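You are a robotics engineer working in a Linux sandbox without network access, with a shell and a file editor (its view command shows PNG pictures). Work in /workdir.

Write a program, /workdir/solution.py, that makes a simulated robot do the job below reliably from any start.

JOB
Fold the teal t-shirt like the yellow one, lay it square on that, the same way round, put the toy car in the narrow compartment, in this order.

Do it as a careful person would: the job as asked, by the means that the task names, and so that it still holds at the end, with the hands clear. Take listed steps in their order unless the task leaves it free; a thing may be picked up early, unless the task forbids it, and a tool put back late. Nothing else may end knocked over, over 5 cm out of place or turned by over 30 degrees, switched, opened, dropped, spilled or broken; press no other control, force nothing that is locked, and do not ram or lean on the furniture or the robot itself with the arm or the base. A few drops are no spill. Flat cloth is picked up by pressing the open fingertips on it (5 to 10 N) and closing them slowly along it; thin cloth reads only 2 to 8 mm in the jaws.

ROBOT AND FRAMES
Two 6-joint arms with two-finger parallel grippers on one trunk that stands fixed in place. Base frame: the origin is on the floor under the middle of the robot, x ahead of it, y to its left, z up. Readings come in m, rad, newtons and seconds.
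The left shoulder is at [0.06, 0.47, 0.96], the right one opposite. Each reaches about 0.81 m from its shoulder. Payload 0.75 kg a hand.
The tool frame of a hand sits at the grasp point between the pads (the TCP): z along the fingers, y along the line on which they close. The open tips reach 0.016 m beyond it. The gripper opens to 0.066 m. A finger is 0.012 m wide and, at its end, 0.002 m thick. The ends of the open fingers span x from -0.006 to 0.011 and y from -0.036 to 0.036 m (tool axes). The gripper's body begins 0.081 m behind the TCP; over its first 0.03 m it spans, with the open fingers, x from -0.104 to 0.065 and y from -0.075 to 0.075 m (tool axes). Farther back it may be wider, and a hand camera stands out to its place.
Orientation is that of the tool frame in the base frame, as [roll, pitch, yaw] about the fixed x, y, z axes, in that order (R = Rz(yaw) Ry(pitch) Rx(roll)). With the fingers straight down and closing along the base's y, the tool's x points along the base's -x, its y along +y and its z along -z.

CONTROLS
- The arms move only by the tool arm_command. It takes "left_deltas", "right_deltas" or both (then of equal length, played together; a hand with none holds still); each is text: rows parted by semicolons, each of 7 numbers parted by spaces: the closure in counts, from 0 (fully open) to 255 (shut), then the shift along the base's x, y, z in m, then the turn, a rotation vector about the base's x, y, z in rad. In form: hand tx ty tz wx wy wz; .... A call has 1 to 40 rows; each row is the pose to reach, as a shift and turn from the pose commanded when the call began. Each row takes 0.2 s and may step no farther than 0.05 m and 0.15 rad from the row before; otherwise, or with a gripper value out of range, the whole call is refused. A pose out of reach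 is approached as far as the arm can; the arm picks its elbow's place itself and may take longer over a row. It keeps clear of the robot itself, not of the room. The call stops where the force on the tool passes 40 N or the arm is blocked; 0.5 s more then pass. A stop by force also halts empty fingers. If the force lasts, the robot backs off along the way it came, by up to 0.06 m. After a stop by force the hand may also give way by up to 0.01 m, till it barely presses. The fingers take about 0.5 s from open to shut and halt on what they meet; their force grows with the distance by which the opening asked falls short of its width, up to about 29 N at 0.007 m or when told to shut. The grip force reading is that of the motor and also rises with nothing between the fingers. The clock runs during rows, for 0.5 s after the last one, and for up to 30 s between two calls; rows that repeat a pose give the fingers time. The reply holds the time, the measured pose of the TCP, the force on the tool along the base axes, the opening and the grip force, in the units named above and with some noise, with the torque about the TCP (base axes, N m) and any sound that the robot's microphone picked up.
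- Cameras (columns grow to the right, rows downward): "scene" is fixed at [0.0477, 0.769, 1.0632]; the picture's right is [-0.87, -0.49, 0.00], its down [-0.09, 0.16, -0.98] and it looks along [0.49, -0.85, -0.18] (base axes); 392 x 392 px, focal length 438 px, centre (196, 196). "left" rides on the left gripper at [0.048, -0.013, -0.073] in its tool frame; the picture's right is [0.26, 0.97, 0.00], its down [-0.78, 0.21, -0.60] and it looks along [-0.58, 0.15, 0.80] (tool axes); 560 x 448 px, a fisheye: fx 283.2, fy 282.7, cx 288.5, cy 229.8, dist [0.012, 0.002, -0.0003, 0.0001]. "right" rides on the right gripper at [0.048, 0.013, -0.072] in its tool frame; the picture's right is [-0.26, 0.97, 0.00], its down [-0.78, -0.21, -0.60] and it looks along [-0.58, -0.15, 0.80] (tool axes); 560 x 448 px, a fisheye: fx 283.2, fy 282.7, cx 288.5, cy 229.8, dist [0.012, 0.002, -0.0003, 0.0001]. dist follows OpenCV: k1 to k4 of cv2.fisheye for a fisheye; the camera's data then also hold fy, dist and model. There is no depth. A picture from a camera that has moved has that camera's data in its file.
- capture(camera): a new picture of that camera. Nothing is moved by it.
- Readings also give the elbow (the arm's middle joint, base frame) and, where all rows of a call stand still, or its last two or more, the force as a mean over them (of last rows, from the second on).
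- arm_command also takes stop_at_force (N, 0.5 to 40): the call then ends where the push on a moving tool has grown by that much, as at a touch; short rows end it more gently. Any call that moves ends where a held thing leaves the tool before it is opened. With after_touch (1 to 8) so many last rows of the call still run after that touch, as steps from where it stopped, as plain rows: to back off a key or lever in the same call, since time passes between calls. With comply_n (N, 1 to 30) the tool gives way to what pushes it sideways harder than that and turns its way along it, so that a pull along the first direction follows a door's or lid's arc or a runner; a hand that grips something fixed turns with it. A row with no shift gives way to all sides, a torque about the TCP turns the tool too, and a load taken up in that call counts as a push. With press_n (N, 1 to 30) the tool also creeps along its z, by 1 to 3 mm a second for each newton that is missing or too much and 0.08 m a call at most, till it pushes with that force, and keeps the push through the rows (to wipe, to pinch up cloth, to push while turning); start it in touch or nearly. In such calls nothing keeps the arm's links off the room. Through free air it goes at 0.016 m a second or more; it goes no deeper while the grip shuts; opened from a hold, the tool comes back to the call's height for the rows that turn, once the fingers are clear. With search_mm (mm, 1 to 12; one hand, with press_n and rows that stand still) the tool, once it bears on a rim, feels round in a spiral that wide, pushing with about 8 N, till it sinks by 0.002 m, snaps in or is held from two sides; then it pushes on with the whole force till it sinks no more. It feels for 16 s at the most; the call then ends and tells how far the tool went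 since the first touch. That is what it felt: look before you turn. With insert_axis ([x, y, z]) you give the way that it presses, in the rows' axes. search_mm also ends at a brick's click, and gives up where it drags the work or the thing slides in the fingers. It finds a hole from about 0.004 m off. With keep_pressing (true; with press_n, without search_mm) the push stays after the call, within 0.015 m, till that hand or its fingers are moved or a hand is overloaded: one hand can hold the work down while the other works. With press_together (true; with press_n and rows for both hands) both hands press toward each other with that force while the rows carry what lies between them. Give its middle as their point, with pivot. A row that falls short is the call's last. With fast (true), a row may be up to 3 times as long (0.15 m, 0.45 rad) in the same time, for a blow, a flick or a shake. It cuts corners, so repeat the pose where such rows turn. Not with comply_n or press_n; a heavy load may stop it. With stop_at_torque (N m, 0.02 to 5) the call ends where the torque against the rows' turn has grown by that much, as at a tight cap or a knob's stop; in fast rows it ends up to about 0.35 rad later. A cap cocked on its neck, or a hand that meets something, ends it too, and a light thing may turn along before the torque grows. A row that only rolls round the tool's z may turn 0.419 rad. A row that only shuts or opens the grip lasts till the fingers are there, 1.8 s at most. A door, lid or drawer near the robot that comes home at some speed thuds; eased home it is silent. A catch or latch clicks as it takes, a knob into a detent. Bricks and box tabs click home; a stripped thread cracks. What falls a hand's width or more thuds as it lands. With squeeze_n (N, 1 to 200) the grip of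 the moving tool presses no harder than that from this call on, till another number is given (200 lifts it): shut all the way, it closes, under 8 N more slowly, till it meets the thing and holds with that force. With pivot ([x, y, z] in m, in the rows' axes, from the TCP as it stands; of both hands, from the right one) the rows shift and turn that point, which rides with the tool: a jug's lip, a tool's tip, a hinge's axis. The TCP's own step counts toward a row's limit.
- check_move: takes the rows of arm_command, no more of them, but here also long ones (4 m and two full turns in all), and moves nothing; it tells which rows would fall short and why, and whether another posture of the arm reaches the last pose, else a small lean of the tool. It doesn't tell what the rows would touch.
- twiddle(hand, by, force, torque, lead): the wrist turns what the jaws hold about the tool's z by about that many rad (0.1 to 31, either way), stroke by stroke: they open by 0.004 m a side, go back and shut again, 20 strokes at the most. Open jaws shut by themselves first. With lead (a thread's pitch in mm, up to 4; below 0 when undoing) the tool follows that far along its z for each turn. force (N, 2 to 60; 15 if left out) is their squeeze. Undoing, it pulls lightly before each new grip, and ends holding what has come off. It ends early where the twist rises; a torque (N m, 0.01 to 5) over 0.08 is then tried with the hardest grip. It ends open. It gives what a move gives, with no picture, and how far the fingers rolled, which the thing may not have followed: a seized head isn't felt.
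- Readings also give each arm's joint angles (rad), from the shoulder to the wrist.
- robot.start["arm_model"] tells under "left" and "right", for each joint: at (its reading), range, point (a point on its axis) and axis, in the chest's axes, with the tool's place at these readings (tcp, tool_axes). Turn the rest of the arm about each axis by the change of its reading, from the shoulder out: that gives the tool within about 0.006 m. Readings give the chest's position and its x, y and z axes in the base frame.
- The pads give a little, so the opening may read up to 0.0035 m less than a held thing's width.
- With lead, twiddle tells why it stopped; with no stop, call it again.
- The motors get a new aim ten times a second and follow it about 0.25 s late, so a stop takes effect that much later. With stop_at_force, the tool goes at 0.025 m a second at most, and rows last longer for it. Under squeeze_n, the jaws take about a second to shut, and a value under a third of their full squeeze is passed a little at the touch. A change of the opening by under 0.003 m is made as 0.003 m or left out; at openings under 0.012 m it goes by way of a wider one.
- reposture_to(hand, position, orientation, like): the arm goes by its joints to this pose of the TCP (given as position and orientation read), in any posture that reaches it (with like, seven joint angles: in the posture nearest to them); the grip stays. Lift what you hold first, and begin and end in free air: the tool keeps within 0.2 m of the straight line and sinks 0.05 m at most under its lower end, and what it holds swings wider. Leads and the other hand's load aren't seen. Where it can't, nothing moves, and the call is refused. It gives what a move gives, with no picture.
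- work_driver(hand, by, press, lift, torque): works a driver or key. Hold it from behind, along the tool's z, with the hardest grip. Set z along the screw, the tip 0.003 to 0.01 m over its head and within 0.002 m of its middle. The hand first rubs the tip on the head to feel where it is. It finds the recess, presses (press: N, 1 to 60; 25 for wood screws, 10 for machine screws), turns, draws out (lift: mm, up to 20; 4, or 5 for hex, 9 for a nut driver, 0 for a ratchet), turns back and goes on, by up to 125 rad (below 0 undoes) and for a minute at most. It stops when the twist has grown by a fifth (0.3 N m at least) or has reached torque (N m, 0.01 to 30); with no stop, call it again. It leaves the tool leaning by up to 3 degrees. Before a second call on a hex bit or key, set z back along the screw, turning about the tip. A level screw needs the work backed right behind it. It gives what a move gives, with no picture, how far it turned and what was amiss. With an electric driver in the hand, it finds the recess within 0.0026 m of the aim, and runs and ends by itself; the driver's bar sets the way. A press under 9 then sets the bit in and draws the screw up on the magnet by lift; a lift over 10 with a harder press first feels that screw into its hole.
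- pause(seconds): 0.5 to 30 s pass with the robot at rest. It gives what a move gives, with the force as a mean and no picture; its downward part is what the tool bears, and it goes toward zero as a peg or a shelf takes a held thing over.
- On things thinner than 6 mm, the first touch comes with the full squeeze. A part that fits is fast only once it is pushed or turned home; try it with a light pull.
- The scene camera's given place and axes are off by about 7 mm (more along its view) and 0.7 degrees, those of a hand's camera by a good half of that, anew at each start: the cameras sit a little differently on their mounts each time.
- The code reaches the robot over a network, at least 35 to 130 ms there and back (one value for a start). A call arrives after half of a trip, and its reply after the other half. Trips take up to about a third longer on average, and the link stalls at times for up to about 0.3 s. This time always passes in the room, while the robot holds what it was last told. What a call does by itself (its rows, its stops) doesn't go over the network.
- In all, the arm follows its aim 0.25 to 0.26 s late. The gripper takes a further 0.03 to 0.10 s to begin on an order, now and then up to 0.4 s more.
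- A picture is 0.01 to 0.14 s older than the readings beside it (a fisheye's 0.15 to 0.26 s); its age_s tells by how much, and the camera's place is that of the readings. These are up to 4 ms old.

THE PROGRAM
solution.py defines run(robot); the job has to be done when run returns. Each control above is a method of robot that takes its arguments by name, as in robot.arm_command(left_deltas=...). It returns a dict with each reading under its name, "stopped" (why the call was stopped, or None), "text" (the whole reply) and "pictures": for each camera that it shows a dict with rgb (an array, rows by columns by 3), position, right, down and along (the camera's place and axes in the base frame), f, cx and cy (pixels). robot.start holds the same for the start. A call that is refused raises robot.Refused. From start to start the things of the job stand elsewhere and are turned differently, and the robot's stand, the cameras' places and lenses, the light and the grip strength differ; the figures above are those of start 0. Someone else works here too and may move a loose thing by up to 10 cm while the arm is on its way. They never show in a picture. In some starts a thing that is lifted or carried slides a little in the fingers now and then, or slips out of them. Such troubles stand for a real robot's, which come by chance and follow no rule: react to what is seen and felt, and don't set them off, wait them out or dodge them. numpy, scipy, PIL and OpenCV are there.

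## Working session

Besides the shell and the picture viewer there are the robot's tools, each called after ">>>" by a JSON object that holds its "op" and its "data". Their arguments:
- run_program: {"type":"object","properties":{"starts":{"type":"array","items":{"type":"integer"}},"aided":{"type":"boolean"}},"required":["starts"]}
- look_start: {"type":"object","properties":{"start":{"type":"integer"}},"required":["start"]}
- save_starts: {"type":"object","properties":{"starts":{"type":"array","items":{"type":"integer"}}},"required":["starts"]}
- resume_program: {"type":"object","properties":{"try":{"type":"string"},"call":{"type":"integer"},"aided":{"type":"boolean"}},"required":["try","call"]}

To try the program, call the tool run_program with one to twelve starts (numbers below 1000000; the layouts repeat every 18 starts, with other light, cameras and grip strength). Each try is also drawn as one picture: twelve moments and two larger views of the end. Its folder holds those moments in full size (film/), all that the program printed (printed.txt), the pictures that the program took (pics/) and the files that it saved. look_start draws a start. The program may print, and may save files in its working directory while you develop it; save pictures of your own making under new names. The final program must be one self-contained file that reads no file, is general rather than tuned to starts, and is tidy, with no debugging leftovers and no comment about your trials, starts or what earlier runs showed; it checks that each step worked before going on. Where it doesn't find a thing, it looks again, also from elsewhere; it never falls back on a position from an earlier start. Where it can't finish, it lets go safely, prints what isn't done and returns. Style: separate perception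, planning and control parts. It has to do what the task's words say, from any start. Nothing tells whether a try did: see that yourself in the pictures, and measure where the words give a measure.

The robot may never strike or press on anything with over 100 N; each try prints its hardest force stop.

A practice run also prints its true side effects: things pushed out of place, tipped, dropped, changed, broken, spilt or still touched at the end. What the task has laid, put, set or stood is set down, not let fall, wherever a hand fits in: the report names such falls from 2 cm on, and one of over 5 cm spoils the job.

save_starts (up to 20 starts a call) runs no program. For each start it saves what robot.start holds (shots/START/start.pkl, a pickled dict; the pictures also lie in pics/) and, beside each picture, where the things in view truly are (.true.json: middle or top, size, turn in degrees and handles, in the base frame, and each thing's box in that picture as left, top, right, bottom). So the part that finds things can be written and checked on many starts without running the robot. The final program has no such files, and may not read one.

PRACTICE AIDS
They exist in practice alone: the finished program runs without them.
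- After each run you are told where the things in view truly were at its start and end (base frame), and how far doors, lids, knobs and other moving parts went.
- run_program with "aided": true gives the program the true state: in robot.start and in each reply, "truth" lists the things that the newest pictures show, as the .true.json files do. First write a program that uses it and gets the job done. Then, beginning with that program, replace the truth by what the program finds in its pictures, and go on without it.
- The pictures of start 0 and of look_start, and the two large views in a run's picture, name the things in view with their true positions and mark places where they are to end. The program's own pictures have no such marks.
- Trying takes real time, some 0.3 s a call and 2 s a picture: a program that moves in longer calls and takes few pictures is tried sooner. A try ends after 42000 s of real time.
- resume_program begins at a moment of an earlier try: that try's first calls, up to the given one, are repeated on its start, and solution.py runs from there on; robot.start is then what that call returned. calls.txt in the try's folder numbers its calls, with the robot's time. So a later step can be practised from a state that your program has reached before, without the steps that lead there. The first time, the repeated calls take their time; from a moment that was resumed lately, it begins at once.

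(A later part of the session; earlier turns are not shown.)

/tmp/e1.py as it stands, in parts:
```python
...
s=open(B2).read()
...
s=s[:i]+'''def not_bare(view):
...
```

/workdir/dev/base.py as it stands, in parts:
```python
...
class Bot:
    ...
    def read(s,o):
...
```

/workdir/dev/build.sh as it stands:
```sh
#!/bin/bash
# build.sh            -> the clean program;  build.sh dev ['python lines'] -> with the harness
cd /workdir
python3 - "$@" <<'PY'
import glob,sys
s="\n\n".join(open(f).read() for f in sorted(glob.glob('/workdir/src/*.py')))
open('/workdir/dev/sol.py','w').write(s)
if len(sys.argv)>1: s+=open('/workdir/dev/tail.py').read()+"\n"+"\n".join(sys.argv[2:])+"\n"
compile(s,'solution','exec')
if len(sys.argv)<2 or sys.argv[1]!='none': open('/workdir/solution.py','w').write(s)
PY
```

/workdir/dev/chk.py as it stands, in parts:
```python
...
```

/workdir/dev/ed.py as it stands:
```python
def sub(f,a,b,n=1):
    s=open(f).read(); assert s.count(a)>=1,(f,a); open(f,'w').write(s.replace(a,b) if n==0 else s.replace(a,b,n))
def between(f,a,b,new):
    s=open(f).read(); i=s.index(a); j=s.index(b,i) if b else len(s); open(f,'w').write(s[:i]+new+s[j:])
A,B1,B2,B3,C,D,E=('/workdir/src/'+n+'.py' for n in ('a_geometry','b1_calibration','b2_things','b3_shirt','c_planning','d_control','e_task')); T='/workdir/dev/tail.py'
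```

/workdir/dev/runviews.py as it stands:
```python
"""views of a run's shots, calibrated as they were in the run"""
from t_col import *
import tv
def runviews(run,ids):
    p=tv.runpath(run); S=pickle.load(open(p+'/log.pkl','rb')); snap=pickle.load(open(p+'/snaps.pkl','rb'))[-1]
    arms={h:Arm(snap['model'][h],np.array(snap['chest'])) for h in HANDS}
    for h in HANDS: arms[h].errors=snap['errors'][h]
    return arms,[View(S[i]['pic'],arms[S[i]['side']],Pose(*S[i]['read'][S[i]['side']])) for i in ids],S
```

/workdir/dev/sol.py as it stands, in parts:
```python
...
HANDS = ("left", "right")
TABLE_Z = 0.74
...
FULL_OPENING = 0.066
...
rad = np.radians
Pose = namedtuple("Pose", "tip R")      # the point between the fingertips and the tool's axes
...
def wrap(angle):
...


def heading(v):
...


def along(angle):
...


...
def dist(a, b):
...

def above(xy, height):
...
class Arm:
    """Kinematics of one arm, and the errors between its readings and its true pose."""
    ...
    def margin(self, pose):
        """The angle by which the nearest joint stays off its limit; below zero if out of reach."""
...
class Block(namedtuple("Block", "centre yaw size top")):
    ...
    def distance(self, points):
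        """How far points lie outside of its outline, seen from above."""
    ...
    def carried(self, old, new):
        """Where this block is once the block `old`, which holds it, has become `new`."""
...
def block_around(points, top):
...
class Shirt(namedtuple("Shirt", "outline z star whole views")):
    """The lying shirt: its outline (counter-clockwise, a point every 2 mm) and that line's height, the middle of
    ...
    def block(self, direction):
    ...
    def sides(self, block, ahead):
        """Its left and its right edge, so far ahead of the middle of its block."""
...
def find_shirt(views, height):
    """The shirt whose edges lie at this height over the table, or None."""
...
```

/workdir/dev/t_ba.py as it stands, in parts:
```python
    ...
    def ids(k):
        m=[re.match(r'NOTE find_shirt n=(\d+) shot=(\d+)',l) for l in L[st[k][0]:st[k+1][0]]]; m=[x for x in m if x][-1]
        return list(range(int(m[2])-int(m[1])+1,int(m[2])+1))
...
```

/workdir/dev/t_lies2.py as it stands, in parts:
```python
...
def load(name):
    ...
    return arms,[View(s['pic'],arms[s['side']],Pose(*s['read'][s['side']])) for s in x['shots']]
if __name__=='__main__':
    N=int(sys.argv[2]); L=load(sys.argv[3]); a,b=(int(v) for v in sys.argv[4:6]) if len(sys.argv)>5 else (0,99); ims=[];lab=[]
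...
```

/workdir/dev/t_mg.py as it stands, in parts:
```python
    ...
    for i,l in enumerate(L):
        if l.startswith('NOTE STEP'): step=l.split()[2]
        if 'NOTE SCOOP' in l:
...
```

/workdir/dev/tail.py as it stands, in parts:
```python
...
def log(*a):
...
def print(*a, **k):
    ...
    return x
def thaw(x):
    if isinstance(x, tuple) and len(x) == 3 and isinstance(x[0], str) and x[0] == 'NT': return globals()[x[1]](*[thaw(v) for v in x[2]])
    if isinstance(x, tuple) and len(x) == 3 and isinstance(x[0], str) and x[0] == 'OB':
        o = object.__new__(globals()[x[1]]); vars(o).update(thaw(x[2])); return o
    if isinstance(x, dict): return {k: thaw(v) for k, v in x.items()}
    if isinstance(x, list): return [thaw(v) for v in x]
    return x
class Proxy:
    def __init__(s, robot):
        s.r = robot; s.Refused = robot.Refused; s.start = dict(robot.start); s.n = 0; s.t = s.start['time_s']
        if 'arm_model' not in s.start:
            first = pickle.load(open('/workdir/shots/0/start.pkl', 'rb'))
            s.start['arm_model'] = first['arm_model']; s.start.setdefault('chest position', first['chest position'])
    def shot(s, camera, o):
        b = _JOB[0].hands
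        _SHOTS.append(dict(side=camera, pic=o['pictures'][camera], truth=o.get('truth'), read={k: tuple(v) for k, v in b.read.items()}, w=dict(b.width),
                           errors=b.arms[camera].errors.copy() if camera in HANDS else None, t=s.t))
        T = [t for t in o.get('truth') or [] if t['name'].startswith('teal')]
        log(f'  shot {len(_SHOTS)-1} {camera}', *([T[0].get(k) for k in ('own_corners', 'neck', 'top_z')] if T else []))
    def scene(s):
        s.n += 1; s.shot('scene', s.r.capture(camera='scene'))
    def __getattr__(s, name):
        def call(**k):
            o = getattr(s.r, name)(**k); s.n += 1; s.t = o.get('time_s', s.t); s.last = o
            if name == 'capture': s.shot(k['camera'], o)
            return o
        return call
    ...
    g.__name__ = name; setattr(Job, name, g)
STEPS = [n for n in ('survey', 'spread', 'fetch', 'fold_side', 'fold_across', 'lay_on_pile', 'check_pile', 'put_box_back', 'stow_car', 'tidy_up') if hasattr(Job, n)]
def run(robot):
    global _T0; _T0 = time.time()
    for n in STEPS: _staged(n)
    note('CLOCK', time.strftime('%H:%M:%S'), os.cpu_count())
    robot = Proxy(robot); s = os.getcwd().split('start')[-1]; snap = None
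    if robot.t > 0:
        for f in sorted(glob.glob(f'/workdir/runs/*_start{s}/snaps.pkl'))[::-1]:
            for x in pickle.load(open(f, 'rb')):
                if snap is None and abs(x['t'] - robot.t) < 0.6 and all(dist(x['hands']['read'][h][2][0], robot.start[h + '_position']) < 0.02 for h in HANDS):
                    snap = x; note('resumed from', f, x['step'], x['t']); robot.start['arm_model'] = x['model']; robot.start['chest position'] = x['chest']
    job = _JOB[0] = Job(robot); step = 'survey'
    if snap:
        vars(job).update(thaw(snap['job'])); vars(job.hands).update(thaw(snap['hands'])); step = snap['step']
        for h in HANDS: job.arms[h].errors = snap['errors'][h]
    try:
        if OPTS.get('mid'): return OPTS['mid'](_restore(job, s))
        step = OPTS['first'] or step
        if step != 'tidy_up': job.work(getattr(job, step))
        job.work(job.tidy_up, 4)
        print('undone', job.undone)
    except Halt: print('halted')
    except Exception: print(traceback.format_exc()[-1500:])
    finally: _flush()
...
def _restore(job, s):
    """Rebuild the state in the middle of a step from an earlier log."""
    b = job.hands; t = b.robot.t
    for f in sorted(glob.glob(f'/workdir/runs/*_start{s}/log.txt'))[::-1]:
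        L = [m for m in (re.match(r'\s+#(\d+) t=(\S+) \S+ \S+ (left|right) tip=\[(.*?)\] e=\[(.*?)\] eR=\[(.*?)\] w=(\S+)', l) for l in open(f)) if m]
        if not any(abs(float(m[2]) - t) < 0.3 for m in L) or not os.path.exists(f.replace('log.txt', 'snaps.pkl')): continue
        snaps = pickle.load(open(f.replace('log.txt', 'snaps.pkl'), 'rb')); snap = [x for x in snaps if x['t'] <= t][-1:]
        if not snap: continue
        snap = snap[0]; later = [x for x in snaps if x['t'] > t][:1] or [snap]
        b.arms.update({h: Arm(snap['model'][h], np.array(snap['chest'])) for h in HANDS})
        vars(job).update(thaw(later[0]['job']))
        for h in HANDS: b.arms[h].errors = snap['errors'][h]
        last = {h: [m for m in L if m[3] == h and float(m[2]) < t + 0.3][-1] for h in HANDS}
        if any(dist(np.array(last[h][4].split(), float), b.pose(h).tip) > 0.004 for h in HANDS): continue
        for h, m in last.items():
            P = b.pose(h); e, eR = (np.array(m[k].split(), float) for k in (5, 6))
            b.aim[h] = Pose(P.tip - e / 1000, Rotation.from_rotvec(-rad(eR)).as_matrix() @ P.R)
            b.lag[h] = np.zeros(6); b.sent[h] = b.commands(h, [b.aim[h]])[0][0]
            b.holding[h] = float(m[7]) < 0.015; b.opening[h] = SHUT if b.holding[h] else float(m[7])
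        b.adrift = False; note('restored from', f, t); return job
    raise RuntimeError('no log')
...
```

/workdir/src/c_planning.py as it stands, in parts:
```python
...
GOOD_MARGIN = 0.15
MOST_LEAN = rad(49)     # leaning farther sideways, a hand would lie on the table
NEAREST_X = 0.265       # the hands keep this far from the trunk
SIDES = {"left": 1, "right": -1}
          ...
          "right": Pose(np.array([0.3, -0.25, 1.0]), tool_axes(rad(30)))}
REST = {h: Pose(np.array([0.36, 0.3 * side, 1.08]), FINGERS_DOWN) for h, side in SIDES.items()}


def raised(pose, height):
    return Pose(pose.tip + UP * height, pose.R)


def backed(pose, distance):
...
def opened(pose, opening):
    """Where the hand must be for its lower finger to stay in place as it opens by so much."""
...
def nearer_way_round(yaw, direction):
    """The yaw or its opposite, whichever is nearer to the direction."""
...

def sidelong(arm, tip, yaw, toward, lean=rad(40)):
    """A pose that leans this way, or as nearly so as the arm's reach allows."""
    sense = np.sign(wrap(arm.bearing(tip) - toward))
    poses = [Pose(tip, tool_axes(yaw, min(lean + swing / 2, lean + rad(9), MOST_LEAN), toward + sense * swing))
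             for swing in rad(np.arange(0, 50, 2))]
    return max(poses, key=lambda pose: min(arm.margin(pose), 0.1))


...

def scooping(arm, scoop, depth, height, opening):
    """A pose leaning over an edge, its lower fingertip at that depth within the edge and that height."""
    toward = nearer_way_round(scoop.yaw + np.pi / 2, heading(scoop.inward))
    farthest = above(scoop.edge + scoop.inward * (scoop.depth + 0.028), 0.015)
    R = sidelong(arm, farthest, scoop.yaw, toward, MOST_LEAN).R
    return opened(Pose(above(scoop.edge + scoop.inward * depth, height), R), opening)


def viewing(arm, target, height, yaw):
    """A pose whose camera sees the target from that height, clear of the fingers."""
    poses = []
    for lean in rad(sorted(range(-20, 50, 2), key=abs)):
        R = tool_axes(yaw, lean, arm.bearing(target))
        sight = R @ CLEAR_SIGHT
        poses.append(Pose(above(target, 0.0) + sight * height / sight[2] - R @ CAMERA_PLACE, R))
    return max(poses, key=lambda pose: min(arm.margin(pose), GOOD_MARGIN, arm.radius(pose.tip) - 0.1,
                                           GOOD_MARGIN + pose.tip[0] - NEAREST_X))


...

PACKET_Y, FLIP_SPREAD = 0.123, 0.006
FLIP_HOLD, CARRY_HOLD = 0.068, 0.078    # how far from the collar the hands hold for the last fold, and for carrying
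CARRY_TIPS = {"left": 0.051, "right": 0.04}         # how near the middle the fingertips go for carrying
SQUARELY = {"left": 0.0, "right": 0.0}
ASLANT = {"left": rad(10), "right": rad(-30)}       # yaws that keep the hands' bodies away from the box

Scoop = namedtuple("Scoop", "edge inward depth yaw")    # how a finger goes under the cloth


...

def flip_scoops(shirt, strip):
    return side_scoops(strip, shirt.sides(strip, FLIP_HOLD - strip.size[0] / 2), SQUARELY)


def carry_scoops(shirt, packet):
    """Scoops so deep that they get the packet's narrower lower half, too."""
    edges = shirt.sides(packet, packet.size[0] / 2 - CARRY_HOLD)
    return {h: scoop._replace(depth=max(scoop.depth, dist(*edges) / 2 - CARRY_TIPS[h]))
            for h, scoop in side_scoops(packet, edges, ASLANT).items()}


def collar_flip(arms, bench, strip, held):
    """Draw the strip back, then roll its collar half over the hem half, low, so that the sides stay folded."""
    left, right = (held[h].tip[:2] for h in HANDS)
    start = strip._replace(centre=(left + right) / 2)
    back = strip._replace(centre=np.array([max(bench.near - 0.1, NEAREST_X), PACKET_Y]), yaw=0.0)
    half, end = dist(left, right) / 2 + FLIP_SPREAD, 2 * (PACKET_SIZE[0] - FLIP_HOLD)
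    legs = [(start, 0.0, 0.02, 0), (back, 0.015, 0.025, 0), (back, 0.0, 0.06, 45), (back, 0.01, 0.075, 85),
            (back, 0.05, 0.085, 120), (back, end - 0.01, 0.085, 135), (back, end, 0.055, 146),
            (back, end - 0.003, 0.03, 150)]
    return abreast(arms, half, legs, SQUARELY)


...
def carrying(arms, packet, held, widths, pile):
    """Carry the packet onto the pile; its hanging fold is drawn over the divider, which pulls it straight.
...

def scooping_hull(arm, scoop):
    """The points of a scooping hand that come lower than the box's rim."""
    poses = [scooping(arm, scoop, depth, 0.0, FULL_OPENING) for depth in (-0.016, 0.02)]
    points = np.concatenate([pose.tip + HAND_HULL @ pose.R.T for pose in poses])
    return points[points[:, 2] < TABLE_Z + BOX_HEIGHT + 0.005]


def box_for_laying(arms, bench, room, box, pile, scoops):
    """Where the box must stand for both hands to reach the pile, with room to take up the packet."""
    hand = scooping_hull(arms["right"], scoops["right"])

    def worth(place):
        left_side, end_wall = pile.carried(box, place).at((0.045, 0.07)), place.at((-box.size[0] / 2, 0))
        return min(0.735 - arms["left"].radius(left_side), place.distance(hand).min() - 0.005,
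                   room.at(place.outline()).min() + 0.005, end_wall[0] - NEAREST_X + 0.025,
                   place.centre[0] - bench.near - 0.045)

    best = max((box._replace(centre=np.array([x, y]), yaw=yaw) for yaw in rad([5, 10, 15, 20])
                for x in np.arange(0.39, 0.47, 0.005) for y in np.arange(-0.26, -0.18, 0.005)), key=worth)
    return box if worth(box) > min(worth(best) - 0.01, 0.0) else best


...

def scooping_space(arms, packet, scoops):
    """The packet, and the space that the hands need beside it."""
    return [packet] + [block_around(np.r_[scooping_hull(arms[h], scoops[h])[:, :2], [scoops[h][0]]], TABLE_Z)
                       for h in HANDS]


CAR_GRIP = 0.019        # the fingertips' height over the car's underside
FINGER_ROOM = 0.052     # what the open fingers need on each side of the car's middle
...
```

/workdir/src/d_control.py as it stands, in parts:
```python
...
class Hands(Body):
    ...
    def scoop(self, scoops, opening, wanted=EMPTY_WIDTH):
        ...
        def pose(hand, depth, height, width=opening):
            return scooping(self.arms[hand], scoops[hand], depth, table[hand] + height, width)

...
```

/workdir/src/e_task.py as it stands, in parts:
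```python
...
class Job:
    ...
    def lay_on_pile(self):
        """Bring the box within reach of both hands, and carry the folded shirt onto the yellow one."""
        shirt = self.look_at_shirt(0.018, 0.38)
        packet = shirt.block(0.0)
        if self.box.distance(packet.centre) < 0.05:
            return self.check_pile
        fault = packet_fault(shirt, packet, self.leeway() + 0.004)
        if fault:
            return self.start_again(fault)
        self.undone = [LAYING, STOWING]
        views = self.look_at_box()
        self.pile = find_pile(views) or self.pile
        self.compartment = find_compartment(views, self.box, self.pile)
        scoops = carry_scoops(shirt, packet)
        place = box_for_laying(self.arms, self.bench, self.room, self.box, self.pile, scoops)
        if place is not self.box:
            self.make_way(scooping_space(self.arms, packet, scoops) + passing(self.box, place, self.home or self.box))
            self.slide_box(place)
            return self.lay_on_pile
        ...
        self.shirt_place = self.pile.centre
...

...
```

```bash
cd /workdir; cat src/a_geometry.py; cat src/b3_shirt.py
```

```text
"""Fold the teal t-shirt, lay it on the yellow one and put the toy car in the narrow compartment."""
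import itertools
import re
from collections import namedtuple

import cv2
import numpy as np
from scipy import ndimage
from scipy.optimize import least_squares, minimize
from scipy.spatial import cKDTree
from scipy.spatial.transform import Rotation

# =====================================================================================
# Geometry
# =====================================================================================

HANDS = ("left", "right")
TABLE_Z = 0.74
TIP = 0.016                     # the fingertips lie this far beyond the TCP
FULL_OPENING = 0.066
UP = np.array([0.0, 0.0, 1.0])
FINGERS_DOWN = np.diag([-1.0, 1.0, -1.0])
rad = np.radians

Pose = namedtuple("Pose", "tip R")      # the point between the fingertips and the tool's axes


class Failure(Exception):
    """A step that could not be done."""


def unit(v):
    v = np.asarray(v, float)
    return v / max(np.linalg.norm(v), 1e-12)


def rot(w):
    return cv2.Rodrigues(np.asarray(w, float).reshape(3, 1))[0]


def rotvec(R):
    return Rotation.from_matrix(R).as_rotvec()


def nearest_rotation(M):
    u, _, v = np.linalg.svd(M)
    return u @ v


def wrap(angle):
    return (angle + np.pi) % (2 * np.pi) - np.pi


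def heading(v):
    return float(np.arctan2(v[1], v[0]))


def along(angle):
    return np.array([np.cos(angle), np.sin(angle)])


def perp(v):
    return np.array([-v[1], v[0]])


def dist(a, b):
    return float(np.linalg.norm(np.asarray(a, float) - b))


def above(xy, height):
    return np.array([xy[0], xy[1], TABLE_Z + height])


def tool_axes(yaw, lean=0.0, toward=None):
    """Fingers down with the camera facing `yaw`, the tips then swung by `lean` to `toward`."""
    toward = yaw if toward is None else toward
    return rot(lean * np.array([np.sin(toward), -np.cos(toward), 0.0])) @ rot(UP * yaw) @ FINGERS_DOWN


def between(a, b, t):
    return Pose(a.tip + t * (b.tip - a.tip), rot(t * rotvec(b.R @ a.R.T)) @ a.R)


class Arm:
    """Kinematics of one arm, and the errors between its readings and its true pose."""

    LINK_MASSES = (0.8, 0.8, 0.9)

    def __init__(self, model, chest):
        real = [0, 1, 3, 4, 5, 6]
        self.q0 = np.array(model["at"])[real]
        self.limits = np.array(model["range"])[real]
        self.points = np.array(model["point"])[real] + chest
        self.axes = np.array([unit(a) for a in np.array(model["axis"])[real]])
        self.p0 = np.array(model["tcp"]) + chest
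        self.R0 = nearest_rotation(np.array(model["tool_axes"]).T)
        self.shoulder = self.points[1]
        upper = self.points[2] - self.points[1]
        self.lengths = (np.linalg.norm(upper), dist(self.points[4], self.points[2]),
                        dist(self.p0, self.points[4]))
        self.sign = np.sign(self.axes[0, 2])
        self.bend = np.arctan2(upper[:2] @ along(self.sign * self.q0[0]), upper[2]) - self.q0[1]
        self.limits[2, 0] = self.bend + 0.1
        self.errors = np.zeros(18)      # joint offsets, joint sags, camera turn, camera shift

    def frames(self, q):
        """Points on the joints' axes, these axes, and the TCP's place and axes."""
        R, t, points, axes = np.eye(3), np.zeros(3), [], []
        for point, axis, angle in zip(self.points, self.axes, q - self.q0):
            points.append(R @ point + t)
            axes.append(R @ axis)
            turn = rot(axis * angle)
            t, R = R @ (point - turn @ point) + t, R @ turn
        return np.array(points), np.array(axes), R @ self.p0 + t, R @ self.R0

    def forward(self, q):
        p, R = self.frames(q)[2:]
        return Pose(p + TIP * R[:, 2], R)

    def inverse(self, pose):
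        """The joint angles for a pose; those of the stretched arm if it lies too far."""
        l1, l2, l3 = self.lengths
        z = pose.R[:, 2]
        wrist = pose.tip - (l3 + TIP) * z - self.shoulder
        swing, reach = heading(wrist), np.clip(np.linalg.norm(wrist), abs(l1 - l2) + 1e-6, l1 + l2 - 1e-6)
        upper = (np.arctan2(np.hypot(*wrist[:2]), wrist[2])
                 - np.arccos((l1 ** 2 + reach ** 2 - l2 ** 2) / (2 * l1 * reach)))
        lower = upper + np.pi - np.arccos((l1 ** 2 + l2 ** 2 - reach ** 2) / (2 * l1 * l2))
        side = np.append(perp(along(swing)), 0.0)
        forearm = np.append(along(swing) * np.sin(lower), np.cos(lower))
        hinge = unit(np.cross(forearm, z))
        return np.array([
            self.sign * swing, upper - self.bend, lower - upper + self.bend,
            self.sign * np.arctan2(np.cross(side, hinge) @ forearm, side @ hinge),
            np.arccos(np.clip(forearm @ z, -1, 1)),
            self.sign * np.arctan2(np.cross(hinge, pose.R[:, 1]) @ z, hinge @ pose.R[:, 1])])

    def margin(self, pose):
        """The angle by which the nearest joint stays off its limit; below zero if out of reach."""
        q = self.inverse(pose)
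        return float(min((q - self.limits[:, 0]).min(), (self.limits[:, 1] - q).min(), q[4] - 0.1))

    def gravity_torque(self, q):
        points, axes, _, R = self.frames(q)
        centres = [(points[1] + points[2]) / 2, (points[2] + points[4]) / 2, points[4] + 0.09 * R[:, 2]]
        torque = np.zeros(6)
        for centre, mass, last in zip(centres, self.LINK_MASSES, (1, 2, 5)):
            moments = np.cross(centre - points[:last + 1], -9.81 * mass * UP)
            torque[:last + 1] += (moments * axes[:last + 1]).sum(1)
        return torque

    def joint_error(self, q):
        return self.errors[:6] + self.errors[6:12] * self.gravity_torque(q)

    def true_pose(self, read):
        q = self.inverse(read)
        return self.forward(q + self.joint_error(q))

    def bearing(self, point):
        return heading(np.asarray(point)[:2] - self.shoulder[:2])

    def radius(self, point):
        return np.linalg.norm(np.asarray(point)[..., :2] - self.shoulder[:2], axis=-1)


class Camera:
    """A picture with the place and the lens of its camera."""

    def __init__(self, picture):
        self.rgb = picture["rgb"]
        self.p = np.array(picture["position"], float)
        self.R = nearest_rotation(np.array([picture["right"], picture["down"], picture["along"]]).T)
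        self.focal = np.array([picture["f"], picture.get("fy", picture["f"])])
        self.centre = np.array([picture["cx"], picture["cy"]])
        self.k = np.array(picture["dist"]) if "dist" in picture else None

    def stretch(self, angle):
        a2 = angle * angle
        return 1 + a2 * (self.k[0] + a2 * (self.k[1] + a2 * (self.k[2] + a2 * self.k[3])))

    def project(self, points):
        local = (np.asarray(points, float) - self.p) @ self.R
        if self.k is None:
            return local[..., :2] / np.maximum(local[..., 2:], 1e-6) * self.focal + self.centre
        off_axis = np.hypot(local[..., 0], local[..., 1])
        angle = np.arctan2(off_axis, local[..., 2])
        scale = angle * self.stretch(angle) / np.maximum(off_axis, 1e-9)
        return local[..., :2] * scale[..., None] * self.focal + self.centre

    def own_rays(self, pixels):
        m = (np.asarray(pixels, float) - self.centre) / self.focal
        bent = np.maximum(np.linalg.norm(m, axis=-1), 1e-9)
        angle = np.arctan(bent)
        if self.k is not None:
            for _ in range(6):
                angle = bent / self.stretch(angle)
        return np.concatenate([m * (np.sin(angle) / bent)[..., None], np.cos(angle)[..., None]], -1)

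    def rays(self, pixels):
        return self.own_rays(pixels) @ self.R.T

    def on_plane(self, pixels, z):
        d = self.rays(pixels)
        return self.p + d * ((z - self.p[2]) / d[..., 2])[..., None]
# =====================================================================================
# Perception: the teal shirt
# =====================================================================================

Corner = namedtuple("Corner", "place inward sharpness")


class Shirt(namedtuple("Shirt", "outline z star whole views")):
    """The lying shirt: its outline (counter-clockwise, a point every 2 mm) and that line's height, the middle of
    its print if that shows, whether all of the outline was in sight, and the pictures that it was found in."""

    def block(self, direction):
        return block_around(self.outline, TABLE_Z).facing(direction)

    def corners(self, side=0.03):
        """The outline's jutting corners; `sharpness` is the angle by which the outline turns there."""
        steps, outline = int(side / 0.002), self.outline
        before, after = outline - np.roll(outline, steps, 0), np.roll(outline, -steps, 0) - outline
        turn = wrap(np.arctan2(after[:, 1], after[:, 0]) - np.arctan2(before[:, 1], before[:, 0]))
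        peaks = (turn == ndimage.maximum_filter1d(turn, 2 * steps, mode="wrap")) & (turn > rad(30))
        return [Corner(outline[i], unit(unit(after[i]) - unit(before[i])), turn[i]) for i in np.nonzero(peaks)[0]]

    def corner_near(self, place):
        near = [c for c in self.corners(0.024) if c.sharpness > rad(45) and dist(c.place, place) < 0.035]
        return min(near, key=lambda c: dist(c.place, place), default=None)

    def nearest(self, place):
        return self.outline[np.argmin(np.linalg.norm(self.outline - place, axis=1))]

    def sides(self, block, ahead):
        """Its left and its right edge, so far ahead of the middle of its block."""
        local = block.local(self.outline)
        across = local[np.abs(local[:, 0] - ahead) < 0.005, 1]
        return block.at([(ahead, across.max()), (ahead, across.min())])


def find_shirt(views, height):
    """The shirt whose edges lie at this height over the table, or None."""
    z = TABLE_Z + height
    plan = Plan(z, (0.1, -0.55), (0.95, 0.7), 0.002)
    share, seen = plan.blend(views, lambda view: coloured(view, "teal"))
    outlines = plan.patches(cv2.morphologyEx((share > 0.7).astype(np.uint8), cv2.MORPH_CLOSE, disc(2)), 0.006)
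    if not outlines:
        return None
    outline = outlines[0] if cv2.contourArea(np.float32(outlines[0]), True) > 0 else outlines[0][::-1]
    outline = ndimage.gaussian_filter1d(outline, 1.0, axis=0, mode="wrap")
    run = np.r_[0, np.cumsum(np.linalg.norm(np.roll(outline, -1, 0) - outline, axis=1))]
    outline = np.c_[tuple(np.interp(np.arange(0, run[-1], 0.002), run[:-1], line, period=run[-1])
                          for line in outline.T)]
    rim = cv2.dilate(plan.filled(outline), disc(4)) - cv2.erode(plan.filled(outline), disc(1))
    return Shirt(outline, z, star_centre(views, outline, z), bool(seen[rim > 0].all()), list(views))


PACKET_SIZE, STAR_TO_COLLAR, CREASE_LENGTH = np.array([0.195, 0.18]), 0.111, 0.04


def creased_area(shirt, packet):
    """The area of the dark creases on the folded shirt's chest, in the view that shows most of it."""
    plan = Plan(shirt.z, packet.centre - 0.15, packet.centre + 0.15, 0.001)
    chest = cv2.erode(plan.filled(shirt.outline), disc(14)) > 0
    chest &= packet.local(plan.points)[..., 0] < packet.local(shirt.star)[0] + 0.048
    cloths = [plan.blend([view], lambda view: coloured(view, "teal"))[0] > 0.5 for view in shirt.views]
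    best = np.argmax([cloth[chest].sum() for cloth in cloths])
    cloth = cv2.erode(cloths[best].astype(np.uint8), disc(3)) > 0
    light = plan.blend([shirt.views[best]], lambda view: view.rgb[..., 1])[0]
    light = np.log(cv2.GaussianBlur(light.astype(np.float32), (0, 0), 1.3) + 4)
    dark = cv2.morphologyEx(np.where(cloth, light, np.median(light[cloth])), cv2.MORPH_BLACKHAT, disc(6))
    return np.sum(dark[cloth & chest] > 0.14) * plan.cell ** 2


def sticking_out(shirt, packet):
    """How far a part juts from either side of the folded shirt."""
    edges = np.abs([packet.local(shirt.sides(packet, share * packet.size[0]))[:, 1]
                    for share in np.linspace(-0.45, 0.45, 19)])
    return (edges.max(0) - np.percentile(edges, 65, axis=0)).max()


def packet_fault(shirt, packet, leeway):
    """What keeps the folded shirt from being neat, or None."""
    if shirt.star is None:
        return "its front is not on top"
    star = packet.local(shirt.star)
    faults = {"it is not of the yellow one's size": np.abs(packet.size - PACKET_SIZE).max() - 0.02,
              "its collar is tucked in": star[0] + STAR_TO_COLLAR - packet.size[0] / 2 - 0.015,
              "its collar is off the middle": abs(star[1]) - 0.02,
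              "a part of it sticks out": sticking_out(shirt, packet) - 0.014,
              "it is creased": creased_area(shirt, packet) / CREASE_LENGTH - 0.006}
    worst = max(faults, key=faults.get)
    return worst if faults[worst] > leeway else None


def hanging_ends(views, holder):
    """The ends of the hanging shirt, the lowest first: for each, its middle 2 cm above its tip."""
    offsets = np.arange(-0.14, 0.141, 0.004)
    heights = np.arange(holder[2] - 0.5, holder[2] - 0.15, 0.004)
    space = np.stack(np.meshgrid(holder[0] + offsets, holder[1] + offsets, heights, indexing="ij"), -1)
    possible, witnesses = np.ones(space.shape[:3], bool), np.zeros(space.shape[:3])
    for view in views:
        pixels = view.project(space.reshape(-1, len(heights), 3))
        teal = cv2.dilate(coloured(view, "teal").astype(np.uint8), disc(1))
        teal, seen = (sample(image, pixels).reshape(possible.shape) > 0.5 for image in (teal, ~view.hidden))
        possible &= teal | ~seen
        witnesses += teal
    labels, count = ndimage.label(possible & (witnesses >= 2))
    if not count:
        return []
    cloth = labels == 1 + np.argmax(np.bincount(labels.ravel())[1:])
    underside = np.where(cloth.any(2), cloth.argmax(2), len(heights))
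    ends = []
    for level in range(underside.min(), underside.min() + 12):
        lobes = ndimage.label(underside <= level + 5, np.ones((3, 3)))[0]
        for lobe in np.unique(lobes[underside == level]):
            if underside[lobes == lobe].min() == level:
                ends.append(np.append(space[lobes == lobe, 0, :2].mean(0), heights[0] + 0.004 * level + 0.016))
    return ends


# The shirt's pattern: across from its middle line, and up from its hem.
HEM_CORNER, ARMPIT, SLEEVE_TIP, SHOULDER = np.array([(0.135, 0.0), (0.146, 0.217), (0.231, 0.272), (0.128, 0.332)])
SLEEVE = [ARMPIT, (0.182, 0.202), SLEEVE_TIP, SHOULDER]
COLLAR = [(0.056, 0.368), (0.05, 0.376), (0.025, 0.364), (0.0, 0.362)]
MIRROR = np.array([-1.0, 1.0])


def stitched(corners):
    """Points every 6 mm along a line through the corners."""
    corners = np.array(corners, float)
    return np.concatenate([np.linspace(a, b, int(dist(a, b) / 0.006) + 1, endpoint=False)
                           for a, b in zip(corners, corners[1:])])


OPEN_SIDE = stitched([(0.0, 0.0), HEM_CORNER] + SLEEVE + COLLAR)
OPEN_TOP = stitched([(0.142, 0.14)] + SLEEVE + COLLAR + [MIRROR * p for p in COLLAR[-2::-1] + [SHOULDER]])


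class Lie(namedtuple("Lie", "origin angle fit")):
    """How the pattern lies on the table, and the share of it that the outline bears out."""

    def axes(self):
        return np.array([along(self.angle), perp(along(self.angle))])

    def table(self, points):
        return self.origin + np.asarray(points) @ self.axes()

    def pattern(self, places):
        return (np.asarray(places)[..., :2] - self.origin) @ self.axes().T


def fit_pattern(shirt, part, tip=SLEEVE_TIP):
    """Where a part of the pattern fits the shirt's outline best; `tip` is a corner of that part."""
    tree = cKDTree(shirt.outline)

    def gaps(x):
        return tree.query(Lie(x[:2], x[2], 0).table(part))[0]

    tries = [np.append(corner.place - Lie(0.0, angle, 0).table(tip), angle)
             for corner in shirt.corners() for angle in rad(np.arange(0, 360, 6))]
    tries.sort(key=lambda x: np.minimum(gaps(x), 0.025).sum())
    fits = [minimize(lambda x: np.log1p((gaps(x) / 0.005) ** 2).sum(), x, method="Nelder-Mead",
                     options={"initial_simplex": x + np.r_[np.zeros((1, 3)), np.diag([0.01, 0.01, 0.06])],
                              "xatol": 3e-4, "fatol": 0.1}) for x in tries[:4]]
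    if not fits:
        return Lie(np.zeros(2), 0.0, 0.0)
    x = min(fits, key=lambda fit: fit.fun).x
    return Lie(x[:2], wrap(x[2]), float(np.mean(gaps(x) < 0.012)))


def open_sleeves(shirt):
    """A place on the upper edge of the sleeve that lies flat to the left of the collar, if there is one."""
    lie = fit_pattern(shirt, OPEN_TOP * MIRROR, SLEEVE_TIP * MIRROR)
    if lie.fit < max(0.85, fit_pattern(shirt, OPEN_TOP).fit - 0.02):
        return []
    tip, shoulder, armpit = lie.table(MIRROR * [SLEEVE_TIP, SHOULDER, ARMPIT])
    return [Corner(shirt.nearest(0.65 * tip + 0.35 * shoulder), unit(armpit - tip), np.pi / 2)]


def folded_edge(shirt, lie):
    """How far from the middle line the side opposite the open one ends, from the hem to the shoulder."""
    points = lie.pattern(shirt.outline)
    return np.array([-points[np.abs(points[:, 1] - up) < 0.004, 0].min(initial=0.0)
                     for up in np.linspace(0.03, 0.32, 16)])
```

```bash
cd /workdir/dev; mkdir -p src071; cp ../src/*.py src071/; python3 - <<'EOF'
from ed import *
between(C,'def scooping(arm, scoop','def viewing(','''def scooping(scoop, depth, height, opening):
    """A pose leaning over an edge, its lower fingertip at that depth within the edge and that height."""
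    return opened(Pose(above(scoop.edge + scoop.inward * depth, height), scoop.R), opening)


def scoop_at(arm, edge, inward, depth, yaw):
    """A scoop that leans no farther than it takes for the arm to reach both ends of the finger's way."""
    toward = nearer_way_round(yaw + np.pi / 2, heading(inward))
    scoops = [Scoop(edge, inward, depth, sidelong(arm, above(edge + 0.05 * inward, 0.015), yaw, toward, lean).R)
              for lean in np.linspace(USUAL_LEAN, MOST_LEAN, 5)]
    return max(scoops, key=lambda scoop: min(0.04, *(arm.margin(scooping(scoop, *place)) for place in (
        (-0.018, 0.0, 0.05), (depth, 0.006, 0.05), (depth, 0.006, 0.0)))))


''')
sub(C,'MOST_LEAN = rad(49)     # leaning farther sideways, a hand would lie on the table\n','USUAL_LEAN, MOST_LEAN = rad(40), rad(49)     # leaning farther sideways, a hand would lie on the table\n')
sub(C,'def sidelong(arm, tip, yaw, toward, lean=rad(40)):','def sidelong(arm, tip, yaw, toward, lean=USUAL_LEAN):')
sub(C,'''for h, side in SIDES.items()}


def raised(''','''for h, side in SIDES.items()}

Scoop = namedtuple("Scoop", "edge inward depth R")      # how a finger goes under the cloth


def raised(''')
between(C,'\nScoop = namedtuple("Scoop", "edge inward depth yaw")','def collar_flip(','''

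def side_scoops(arms, block, edges, depths, slants):
    return {h: scoop_at(arms[h], edge, along(block.yaw - side * np.pi / 2), depth, block.yaw + slants[h])
            for (h, side), edge, depth in zip(SIDES.items(), edges, depths)}


def flip_scoops(arms, shirt, strip):
    return side_scoops(arms, strip, shirt.sides(strip, FLIP_HOLD - strip.size[0] / 2), 2 * [SCOOP_DEPTH], SQUARELY)


def carry_scoops(arms, shirt, packet):
    """Scoops so deep that they get the packet's narrower lower half, too."""
    edges = shirt.sides(packet, packet.size[0] / 2 - CARRY_HOLD)
    depths = [max(SCOOP_DEPTH, dist(*edges) / 2 - CARRY_TIPS[h]) for h in HANDS]
    return side_scoops(arms, packet, edges, depths, ASLANT)


''')
sub(C,'PACKET_Y, FLIP_SPREAD = 0.123, 0.006','PACKET_Y, FLIP_SPREAD, SCOOP_DEPTH = 0.123, 0.006, 0.022')
sub(C,'CARRY_TIPS = {"left": 0.051, "right": 0.04} ','CARRY_TIPS = {"left": 0.055, "right": 0.04} ')
sub(C,'def scooping_hull(arm, scoop):','def scooping_hull(scoop):')
sub(C,'poses = [scooping(arm, scoop, depth, 0.0, FULL_OPENING)','poses = [scooping(scoop, depth, 0.0, FULL_OPENING)')
sub(C,'scooping_hull(arms["right"], scoops["right"])','scooping_hull(scoops["right"])')
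between(C,'def scooping_space(','CAR_GRIP =','''def scooping_space(packet, scoops):
    """The packet, and the space that the hands need beside it."""
    return [packet] + [block_around(np.r_[scooping_hull(scoop)[:, :2], [scoop.edge]], TABLE_Z)
                       for scoop in scoops.values()]


''')
sub(D,'scooping(self.arms[hand], scoops[hand], depth','scooping(scoops[hand], depth')
sub(E,'flip_scoops(shirt, strip)','flip_scoops(self.arms, shirt, strip)')
sub(E,'carry_scoops(shirt, packet)','carry_scoops(self.arms, shirt, packet)')
sub(E,'scooping_space(self.arms, packet','scooping_space(packet')
EOF
./build.sh none; python3 chk.py
cat > t_rs.py <<'EOF'
from h import *
from runviews import runviews
src=open('/workdir/dev/tail.py').read(); exec(src[src.index('def thaw'):src.index('class Proxy')])
CACHE='/workdir/dev/rs.pkl'; K=pickle.load(open(CACHE,'rb')) if os.path.exists(CACHE) else {}
def lt(R,yaw): return '%.0f/%.0f'%(np.degrees(np.arccos(-R[2,2])),np.degrees(wrap(heading(R[:,2])-yaw)))
def cases(pre):
  for d in sum((sorted(glob.glob('/workdir/runs/'+p+'*')) for p in pre.split(',')),[]):
    run=os.path.basename(d); L=open(d+'/log.txt').read().splitlines()
    st=[(i,l.split()[2]) for i,l in enumerate(L) if l.startswith('NOTE STEP')]+[(len(L),'end')]
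    def ids(k):
        m=[re.match(r'NOTE find_shirt n=(\d+) shot=(\d+)',l) for l in L[st[k][0]:st[k+1][0]]]; m=[x for x in m if x][-1]
        return list(range(int(m[2])-int(m[1])+1,int(m[2])+1))
    ks=[k for k,(i,n) in enumerate(st) if n=='check_pile']
    if not ks: continue
    k=ks[-1]-1; SN=pickle.load(open(d+'/snaps.pkl','rb'))[k]; J=thaw(SN['job'])
    arms={h:Arm(SN['model'][h],np.array(SN['chest'])) for h in HANDS}
    if run not in K:
        kf=[j for j,(i,n) in enumerate(st[:k]) if n=='fold_across'][-1]
        a=find_shirt(runviews(run,ids(k))[1],0.018); b=find_shirt(runviews(run,ids(kf))[1],0.008)
        K[run]=(tuple(a[:4]),tuple(b[:4])); pickle.dump(K,open(CACHE,'wb'))
    yield run,arms,J,Shirt(*K[run][0],[]),Shirt(*K[run][1],[])
if __name__=='__main__':
  for run,arms,J,sh,strip in cases(sys.argv[1]):
    p=sh.block(0.0); sc=carry_scoops(arms,sh,p); box,pile,room,bench=J['box'],J['pile'],J['room'],J['bench']
    sb=strip.block(0.0); fs=flip_scoops(arms,strip,sb)
    ms=lambda h,s,o:' '.join('%.2f'%arms[h].margin(scooping(s,*x)) for x in ((-0.02,0.14,o),(-0.018,0.0,o),(s.depth,0.004,o),(s.depth,0.008,0)))
    place=box_for_laying(arms,bench,room,J['home'],pile.carried(box,J['home']),sc); hand=scooping_hull(sc['right'])
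    held={h:scooping(sc[h],sc[h].depth,0.007,0) for h in HANDS}
    W=carrying(arms,p,held,{'left':0.007,'right':0.007},pile.carried(box,place))
    wd=[opened(W['left'][-1],0.023)]; wd+=[backed(wd[0],0.06),raised(backed(wd[0],0.06),0.08)]
    print(run[:3],run[-3:],'%.3f'%bench.near,'flip',lt(fs['right'].R,sb.yaw),ms('right',fs['right'],0.045),lt(fs['left'].R,sb.yaw),'| carry',sc['right'].edge.round(3),'d%.0f'%(1000*sc['right'].depth),lt(sc['right'].R,p.yaw),ms('right',sc['right'],0.06),lt(sc['left'].R,p.yaw),'box',place.centre.round(3),round(np.degrees(place.yaw)),'was',box.centre.round(3),'clear %.0f'%(1000*place.distance(hand).min()),'way R %.2f L %.2f wd %.2f'%(min(map(arms['right'].margin,W['right'])),min(map(arms['left'].margin,W['left'])),min(map(arms['left'].margin,wd))))
EOF
time python3 t_rs.py 061_,062_,071_
```

```text
061 111 0.236 flip 40/90 0.44 0.15 0.17 0.21 40/-90 | carry [0.495 0.024] d54 40/60 0.51 0.23 0.04 0.13 40/-80 box [ 0.4  -0.24] 20 was [ 0.395 -0.245] clear 12 way R 0.20 L 0.08 wd 0.03
061 112 0.338 flip 42/86 0.50 0.26 0.17 0.20 40/-90 | carry [0.496 0.034] d51 42/60 0.45 0.18 0.03 0.11 40/-80 box [ 0.405 -0.23 ] 20 was [ 0.4   -0.235] clear 16 way R 0.17 L 0.10 wd 0.05
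061 113 0.235 flip 40/90 0.41 0.16 0.24 0.19 40/-90 | carry [0.508 0.026] d58 44/60 0.44 0.20 0.03 0.10 40/-80 box [ 0.395 -0.235] 15 was [ 0.395 -0.235] clear 8 way R 0.14 L 0.10 wd 0.06
061 114 0.236 flip 40/90 0.40 0.15 0.23 0.18 40/-90 | carry [0.505 0.026] d50 42/60 0.48 0.24 0.05 0.12 40/-80 box [ 0.39 -0.25] 20 was [ 0.4  -0.24] clear 8 way R 0.18 L 0.03 wd -0.03
061 115 0.282 flip 40/90 0.46 0.20 0.21 0.24 40/-90 | carry [0.494 0.046] d33 42/56 0.47 0.21 0.08 0.15 40/-80 box [ 0.4  -0.23] 20 was [ 0.4  -0.23] clear 22 way R 0.20 L 0.11 wd 0.06
061 116 0.336 flip 43/84 0.46 0.23 0.17 0.20 40/-90 | carry [0.508 0.035] d53 47/60 0.39 0.17 0.04 0.10 40/-80 box [ 0.4  -0.23] 15 was [ 0.395 -0.24 ] clear 10 way R 0.13 L 0.10 wd 0.06
061 117 0.287 flip 40/90 0.51 0.27 0.23 0.26 40/-90 | carry [0.51 0.03] d57 47/60 0.39 0.17 0.04 0.10 40/-80 box [ 0.395 -0.235] 15 was [ 0.395 -0.235] clear 10 way R 0.13 L 0.10 wd 0.07
061 118 0.334 flip 42/86 0.52 0.28 0.16 0.20 40/-90 | carry [0.517 0.04 ] d50 47/54 0.40 0.17 0.03 0.09 40/-80 box [ 0.395 -0.235] 15 was [ 0.4  -0.23] clear 13 way R 0.11 L 0.10 wd 0.06
061 119 0.380 flip 49/70 0.23 -0.04 0.11 0.03 40/-90 | carry [0.512 0.049] d45 49/42 0.30 0.06 0.02 0.08 40/-80 box [ 0.44  -0.205] 20 was [ 0.44  -0.205] clear 18 way R 0.11 L 0.11 wd 0.06
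061 120 0.231 flip 40/90 0.40 0.15 0.23 0.18 40/-90 | carry [0.504 0.03 ] d53 44/60 0.45 0.21 0.05 0.12 40/-80 box [ 0.395 -0.235] 15 was [ 0.4  -0.24] clear 10 way R 0.16 L 0.10 wd 0.06
061 121 0.332 flip 42/86 0.47 0.23 0.17 0.20 40/-90 | carry [0.501 0.034] d54 44/60 0.43 0.19 0.04 0.11 40/-80 box [ 0.395 -0.24 ] 20 was [ 0.395 -0.24 ] clear 15 way R 0.15 L 0.08 wd 0.04
061 122 0.234 flip 40/90 0.37 0.11 0.20 0.14 40/-90 | carry [0.48  0.041] d47 40/60 0.50 0.22 0.05 0.13 40/-80 box [ 0.4   -0.225] 20 was [ 0.405 -0.225] clear 25 way R 0.21 L 0.11 wd 0.06
062 123 0.236 flip 40/90 0.41 0.17 0.24 0.19 40/-90 | carry [0.493 0.036] d48 40/60 0.48 0.25 0.02 0.11 40/-80 box [ 0.4   -0.235] 20 was [ 0.405 -0.23 ] clear 18 way R 0.19 L 0.10 wd 0.06
062 124 0.234 flip 40/90 0.39 0.13 0.22 0.16 40/-90 | carry [0.499 0.032] d47 40/60 0.47 0.24 0.03 0.12 40/-80 box [ 0.4  -0.22] 10 was [ 0.4  -0.22] clear 15 way R 0.19 L 0.10 wd 0.06
062 125 0.280 flip 40/90 0.51 0.28 0.25 0.28 40/-90 | carry [0.521 0.038] d52 48/52 0.34 0.11 0.03 0.08 40/-80 box [ 0.395 -0.235] 15 was [ 0.395 -0.24 ] clear 13 way R 0.10 L 0.10 wd 0.07
062 126 0.333 flip 42/86 0.48 0.24 0.17 0.20 40/-90 | carry [0.502 0.04 ] d49 44/60 0.45 0.20 0.03 0.10 40/-80 box [ 0.405 -0.225] 15 was [ 0.4   -0.235] clear 16 way R 0.15 L 0.10 wd 0.06
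062 127 0.334 flip 44/82 0.42 0.19 0.17 0.20 40/-90 | carry [0.498 0.034] d54 44/60 0.41 0.15 0.05 0.12 40/-80 box [ 0.395 -0.24 ] 20 was [ 0.405 -0.225] clear 16 way R 0.16 L 0.09 wd 0.05
062 128 0.284 flip 40/90 0.46 0.20 0.22 0.24 40/-90 | carry [0.502 0.037] d48 44/60 0.44 0.19 0.05 0.11 40/-80 box [ 0.395 -0.24 ] 20 was [ 0.4   -0.235] clear 13 way R 0.16 L 0.09 wd 0.04
062 129 0.235 flip 40/90 0.42 0.17 0.26 0.21 40/-90 | carry [0.496 0.064] d46 49/46 0.30 0.04 0.01 0.07 40/-80 box [ 0.415 -0.21 ] 20 was [ 0.42 -0.2 ] clear 29 way R 0.11 L 0.13 wd 0.08
062 130 0.335 flip 43/84 0.48 0.26 0.17 0.20 40/-90 | carry [0.497 0.04 ] d55 44/60 0.45 0.21 0.03 0.10 40/-80 box [ 0.4  -0.23] 15 was [ 0.395 -0.24 ] clear 15 way R 0.14 L 0.11 wd 0.06
062 131 0.237 flip 40/90 0.41 0.17 0.24 0.20 40/-90 | carry [0.505 0.033] d47 42/60 0.46 0.23 0.04 0.11 40/-80 box [ 0.395 -0.235] 15 was [ 0.4  -0.23] clear 13 way R 0.17 L 0.10 wd 0.06
062 132 0.231 flip 40/90 0.39 0.12 0.23 0.16 40/-90 | carry [0.516 0.036] d49 45/54 0.44 0.19 0.03 0.10 40/-80 box [ 0.4  -0.23] 15 was [ 0.395 -0.24 ] clear 10 way R 0.11 L 0.10 wd 0.06
062 133 0.281 flip 40/90 0.54 0.30 0.19 0.22 40/-90 | carry [0.508 0.063] d42 49/48 0.32 0.05 0.01 0.07 40/-80 box [ 0.405 -0.22 ] 20 was [ 0.404 -0.233] clear 24 way R 0.11 L 0.11 wd 0.05
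062 134 0.336 flip 42/86 0.51 0.28 0.16 0.20 40/-90 | carry [0.499 0.026] d57 42/60 0.48 0.22 0.04 0.12 40/-80 box [ 0.395 -0.235] 15 was [ 0.395 -0.235] clear 12 way R 0.18 L 0.10 wd 0.06
071 136 0.335 flip 46/78 0.33 0.10 0.17 0.14 40/-90 | carry [0.496 0.034] d50 42/60 0.49 0.23 0.05 0.12 40/-80 box [ 0.4  -0.23] 15 was [ 0.4  -0.23] clear 14 way R 0.18 L 0.10 wd 0.06
071 139 0.331 flip 42/86 0.49 0.25 0.16 0.19 40/-90 | carry [ 0.498 -0.333] d72 40/60 0.88 0.57 0.54 0.55 49/-72 box [ 0.425 -0.18 ] 20 was [ 0.402 -0.239] clear 92 way R 0.58 L -0.01 wd 0.19
071 141 0.238 flip 40/90 0.38 0.13 0.21 0.16 40/-90 | carry [0.496 0.033] d50 42/60 0.48 0.21 0.05 0.13 40/-80 box [ 0.395 -0.24 ] 20 was [ 0.4   -0.235] clear 15 way R 0.19 L 0.10 wd 0.06
071 142 0.234 flip 40/90 0.40 0.15 0.23 0.18 40/-90 | carry [0.513 0.037] d46 44/52 0.46 0.20 0.04 0.11 40/-80 box [ 0.4  -0.22] 10 was [ 0.4  -0.22] clear 15 way R 0.13 L 0.10 wd 0.06
071 143 0.287 flip 40/90 0.50 0.26 0.21 0.24 40/-90 | carry [0.504 0.032] d49 42/60 0.48 0.24 0.03 0.11 40/-80 box [ 0.4  -0.23] 15 was [ 0.395 -0.24 ] clear 11 way R 0.17 L 0.10 wd 0.06
071 145 0.333 flip 45/80 0.34 0.09 0.17 0.14 40/-90 | carry [0.494 0.03 ] d52 40/60 0.49 0.26 0.03 0.12 40/-80 box [ 0.395 -0.24 ] 20 was [ 0.405 -0.235] clear 16 way R 0.19 L 0.10 wd 0.06
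071 146 0.284 flip 40/90 0.49 0.25 0.25 0.28 40/-90 | carry [0.497 0.024] d55 40/60 0.49 0.26 0.03 0.12 40/-80 box [ 0.395 -0.235] 15 was [ 0.39 -0.25] clear 11 way R 0.20 L 0.10 wd 0.06
real	0m18.448s
user	0m17.740s
sys	0m1.026s
```

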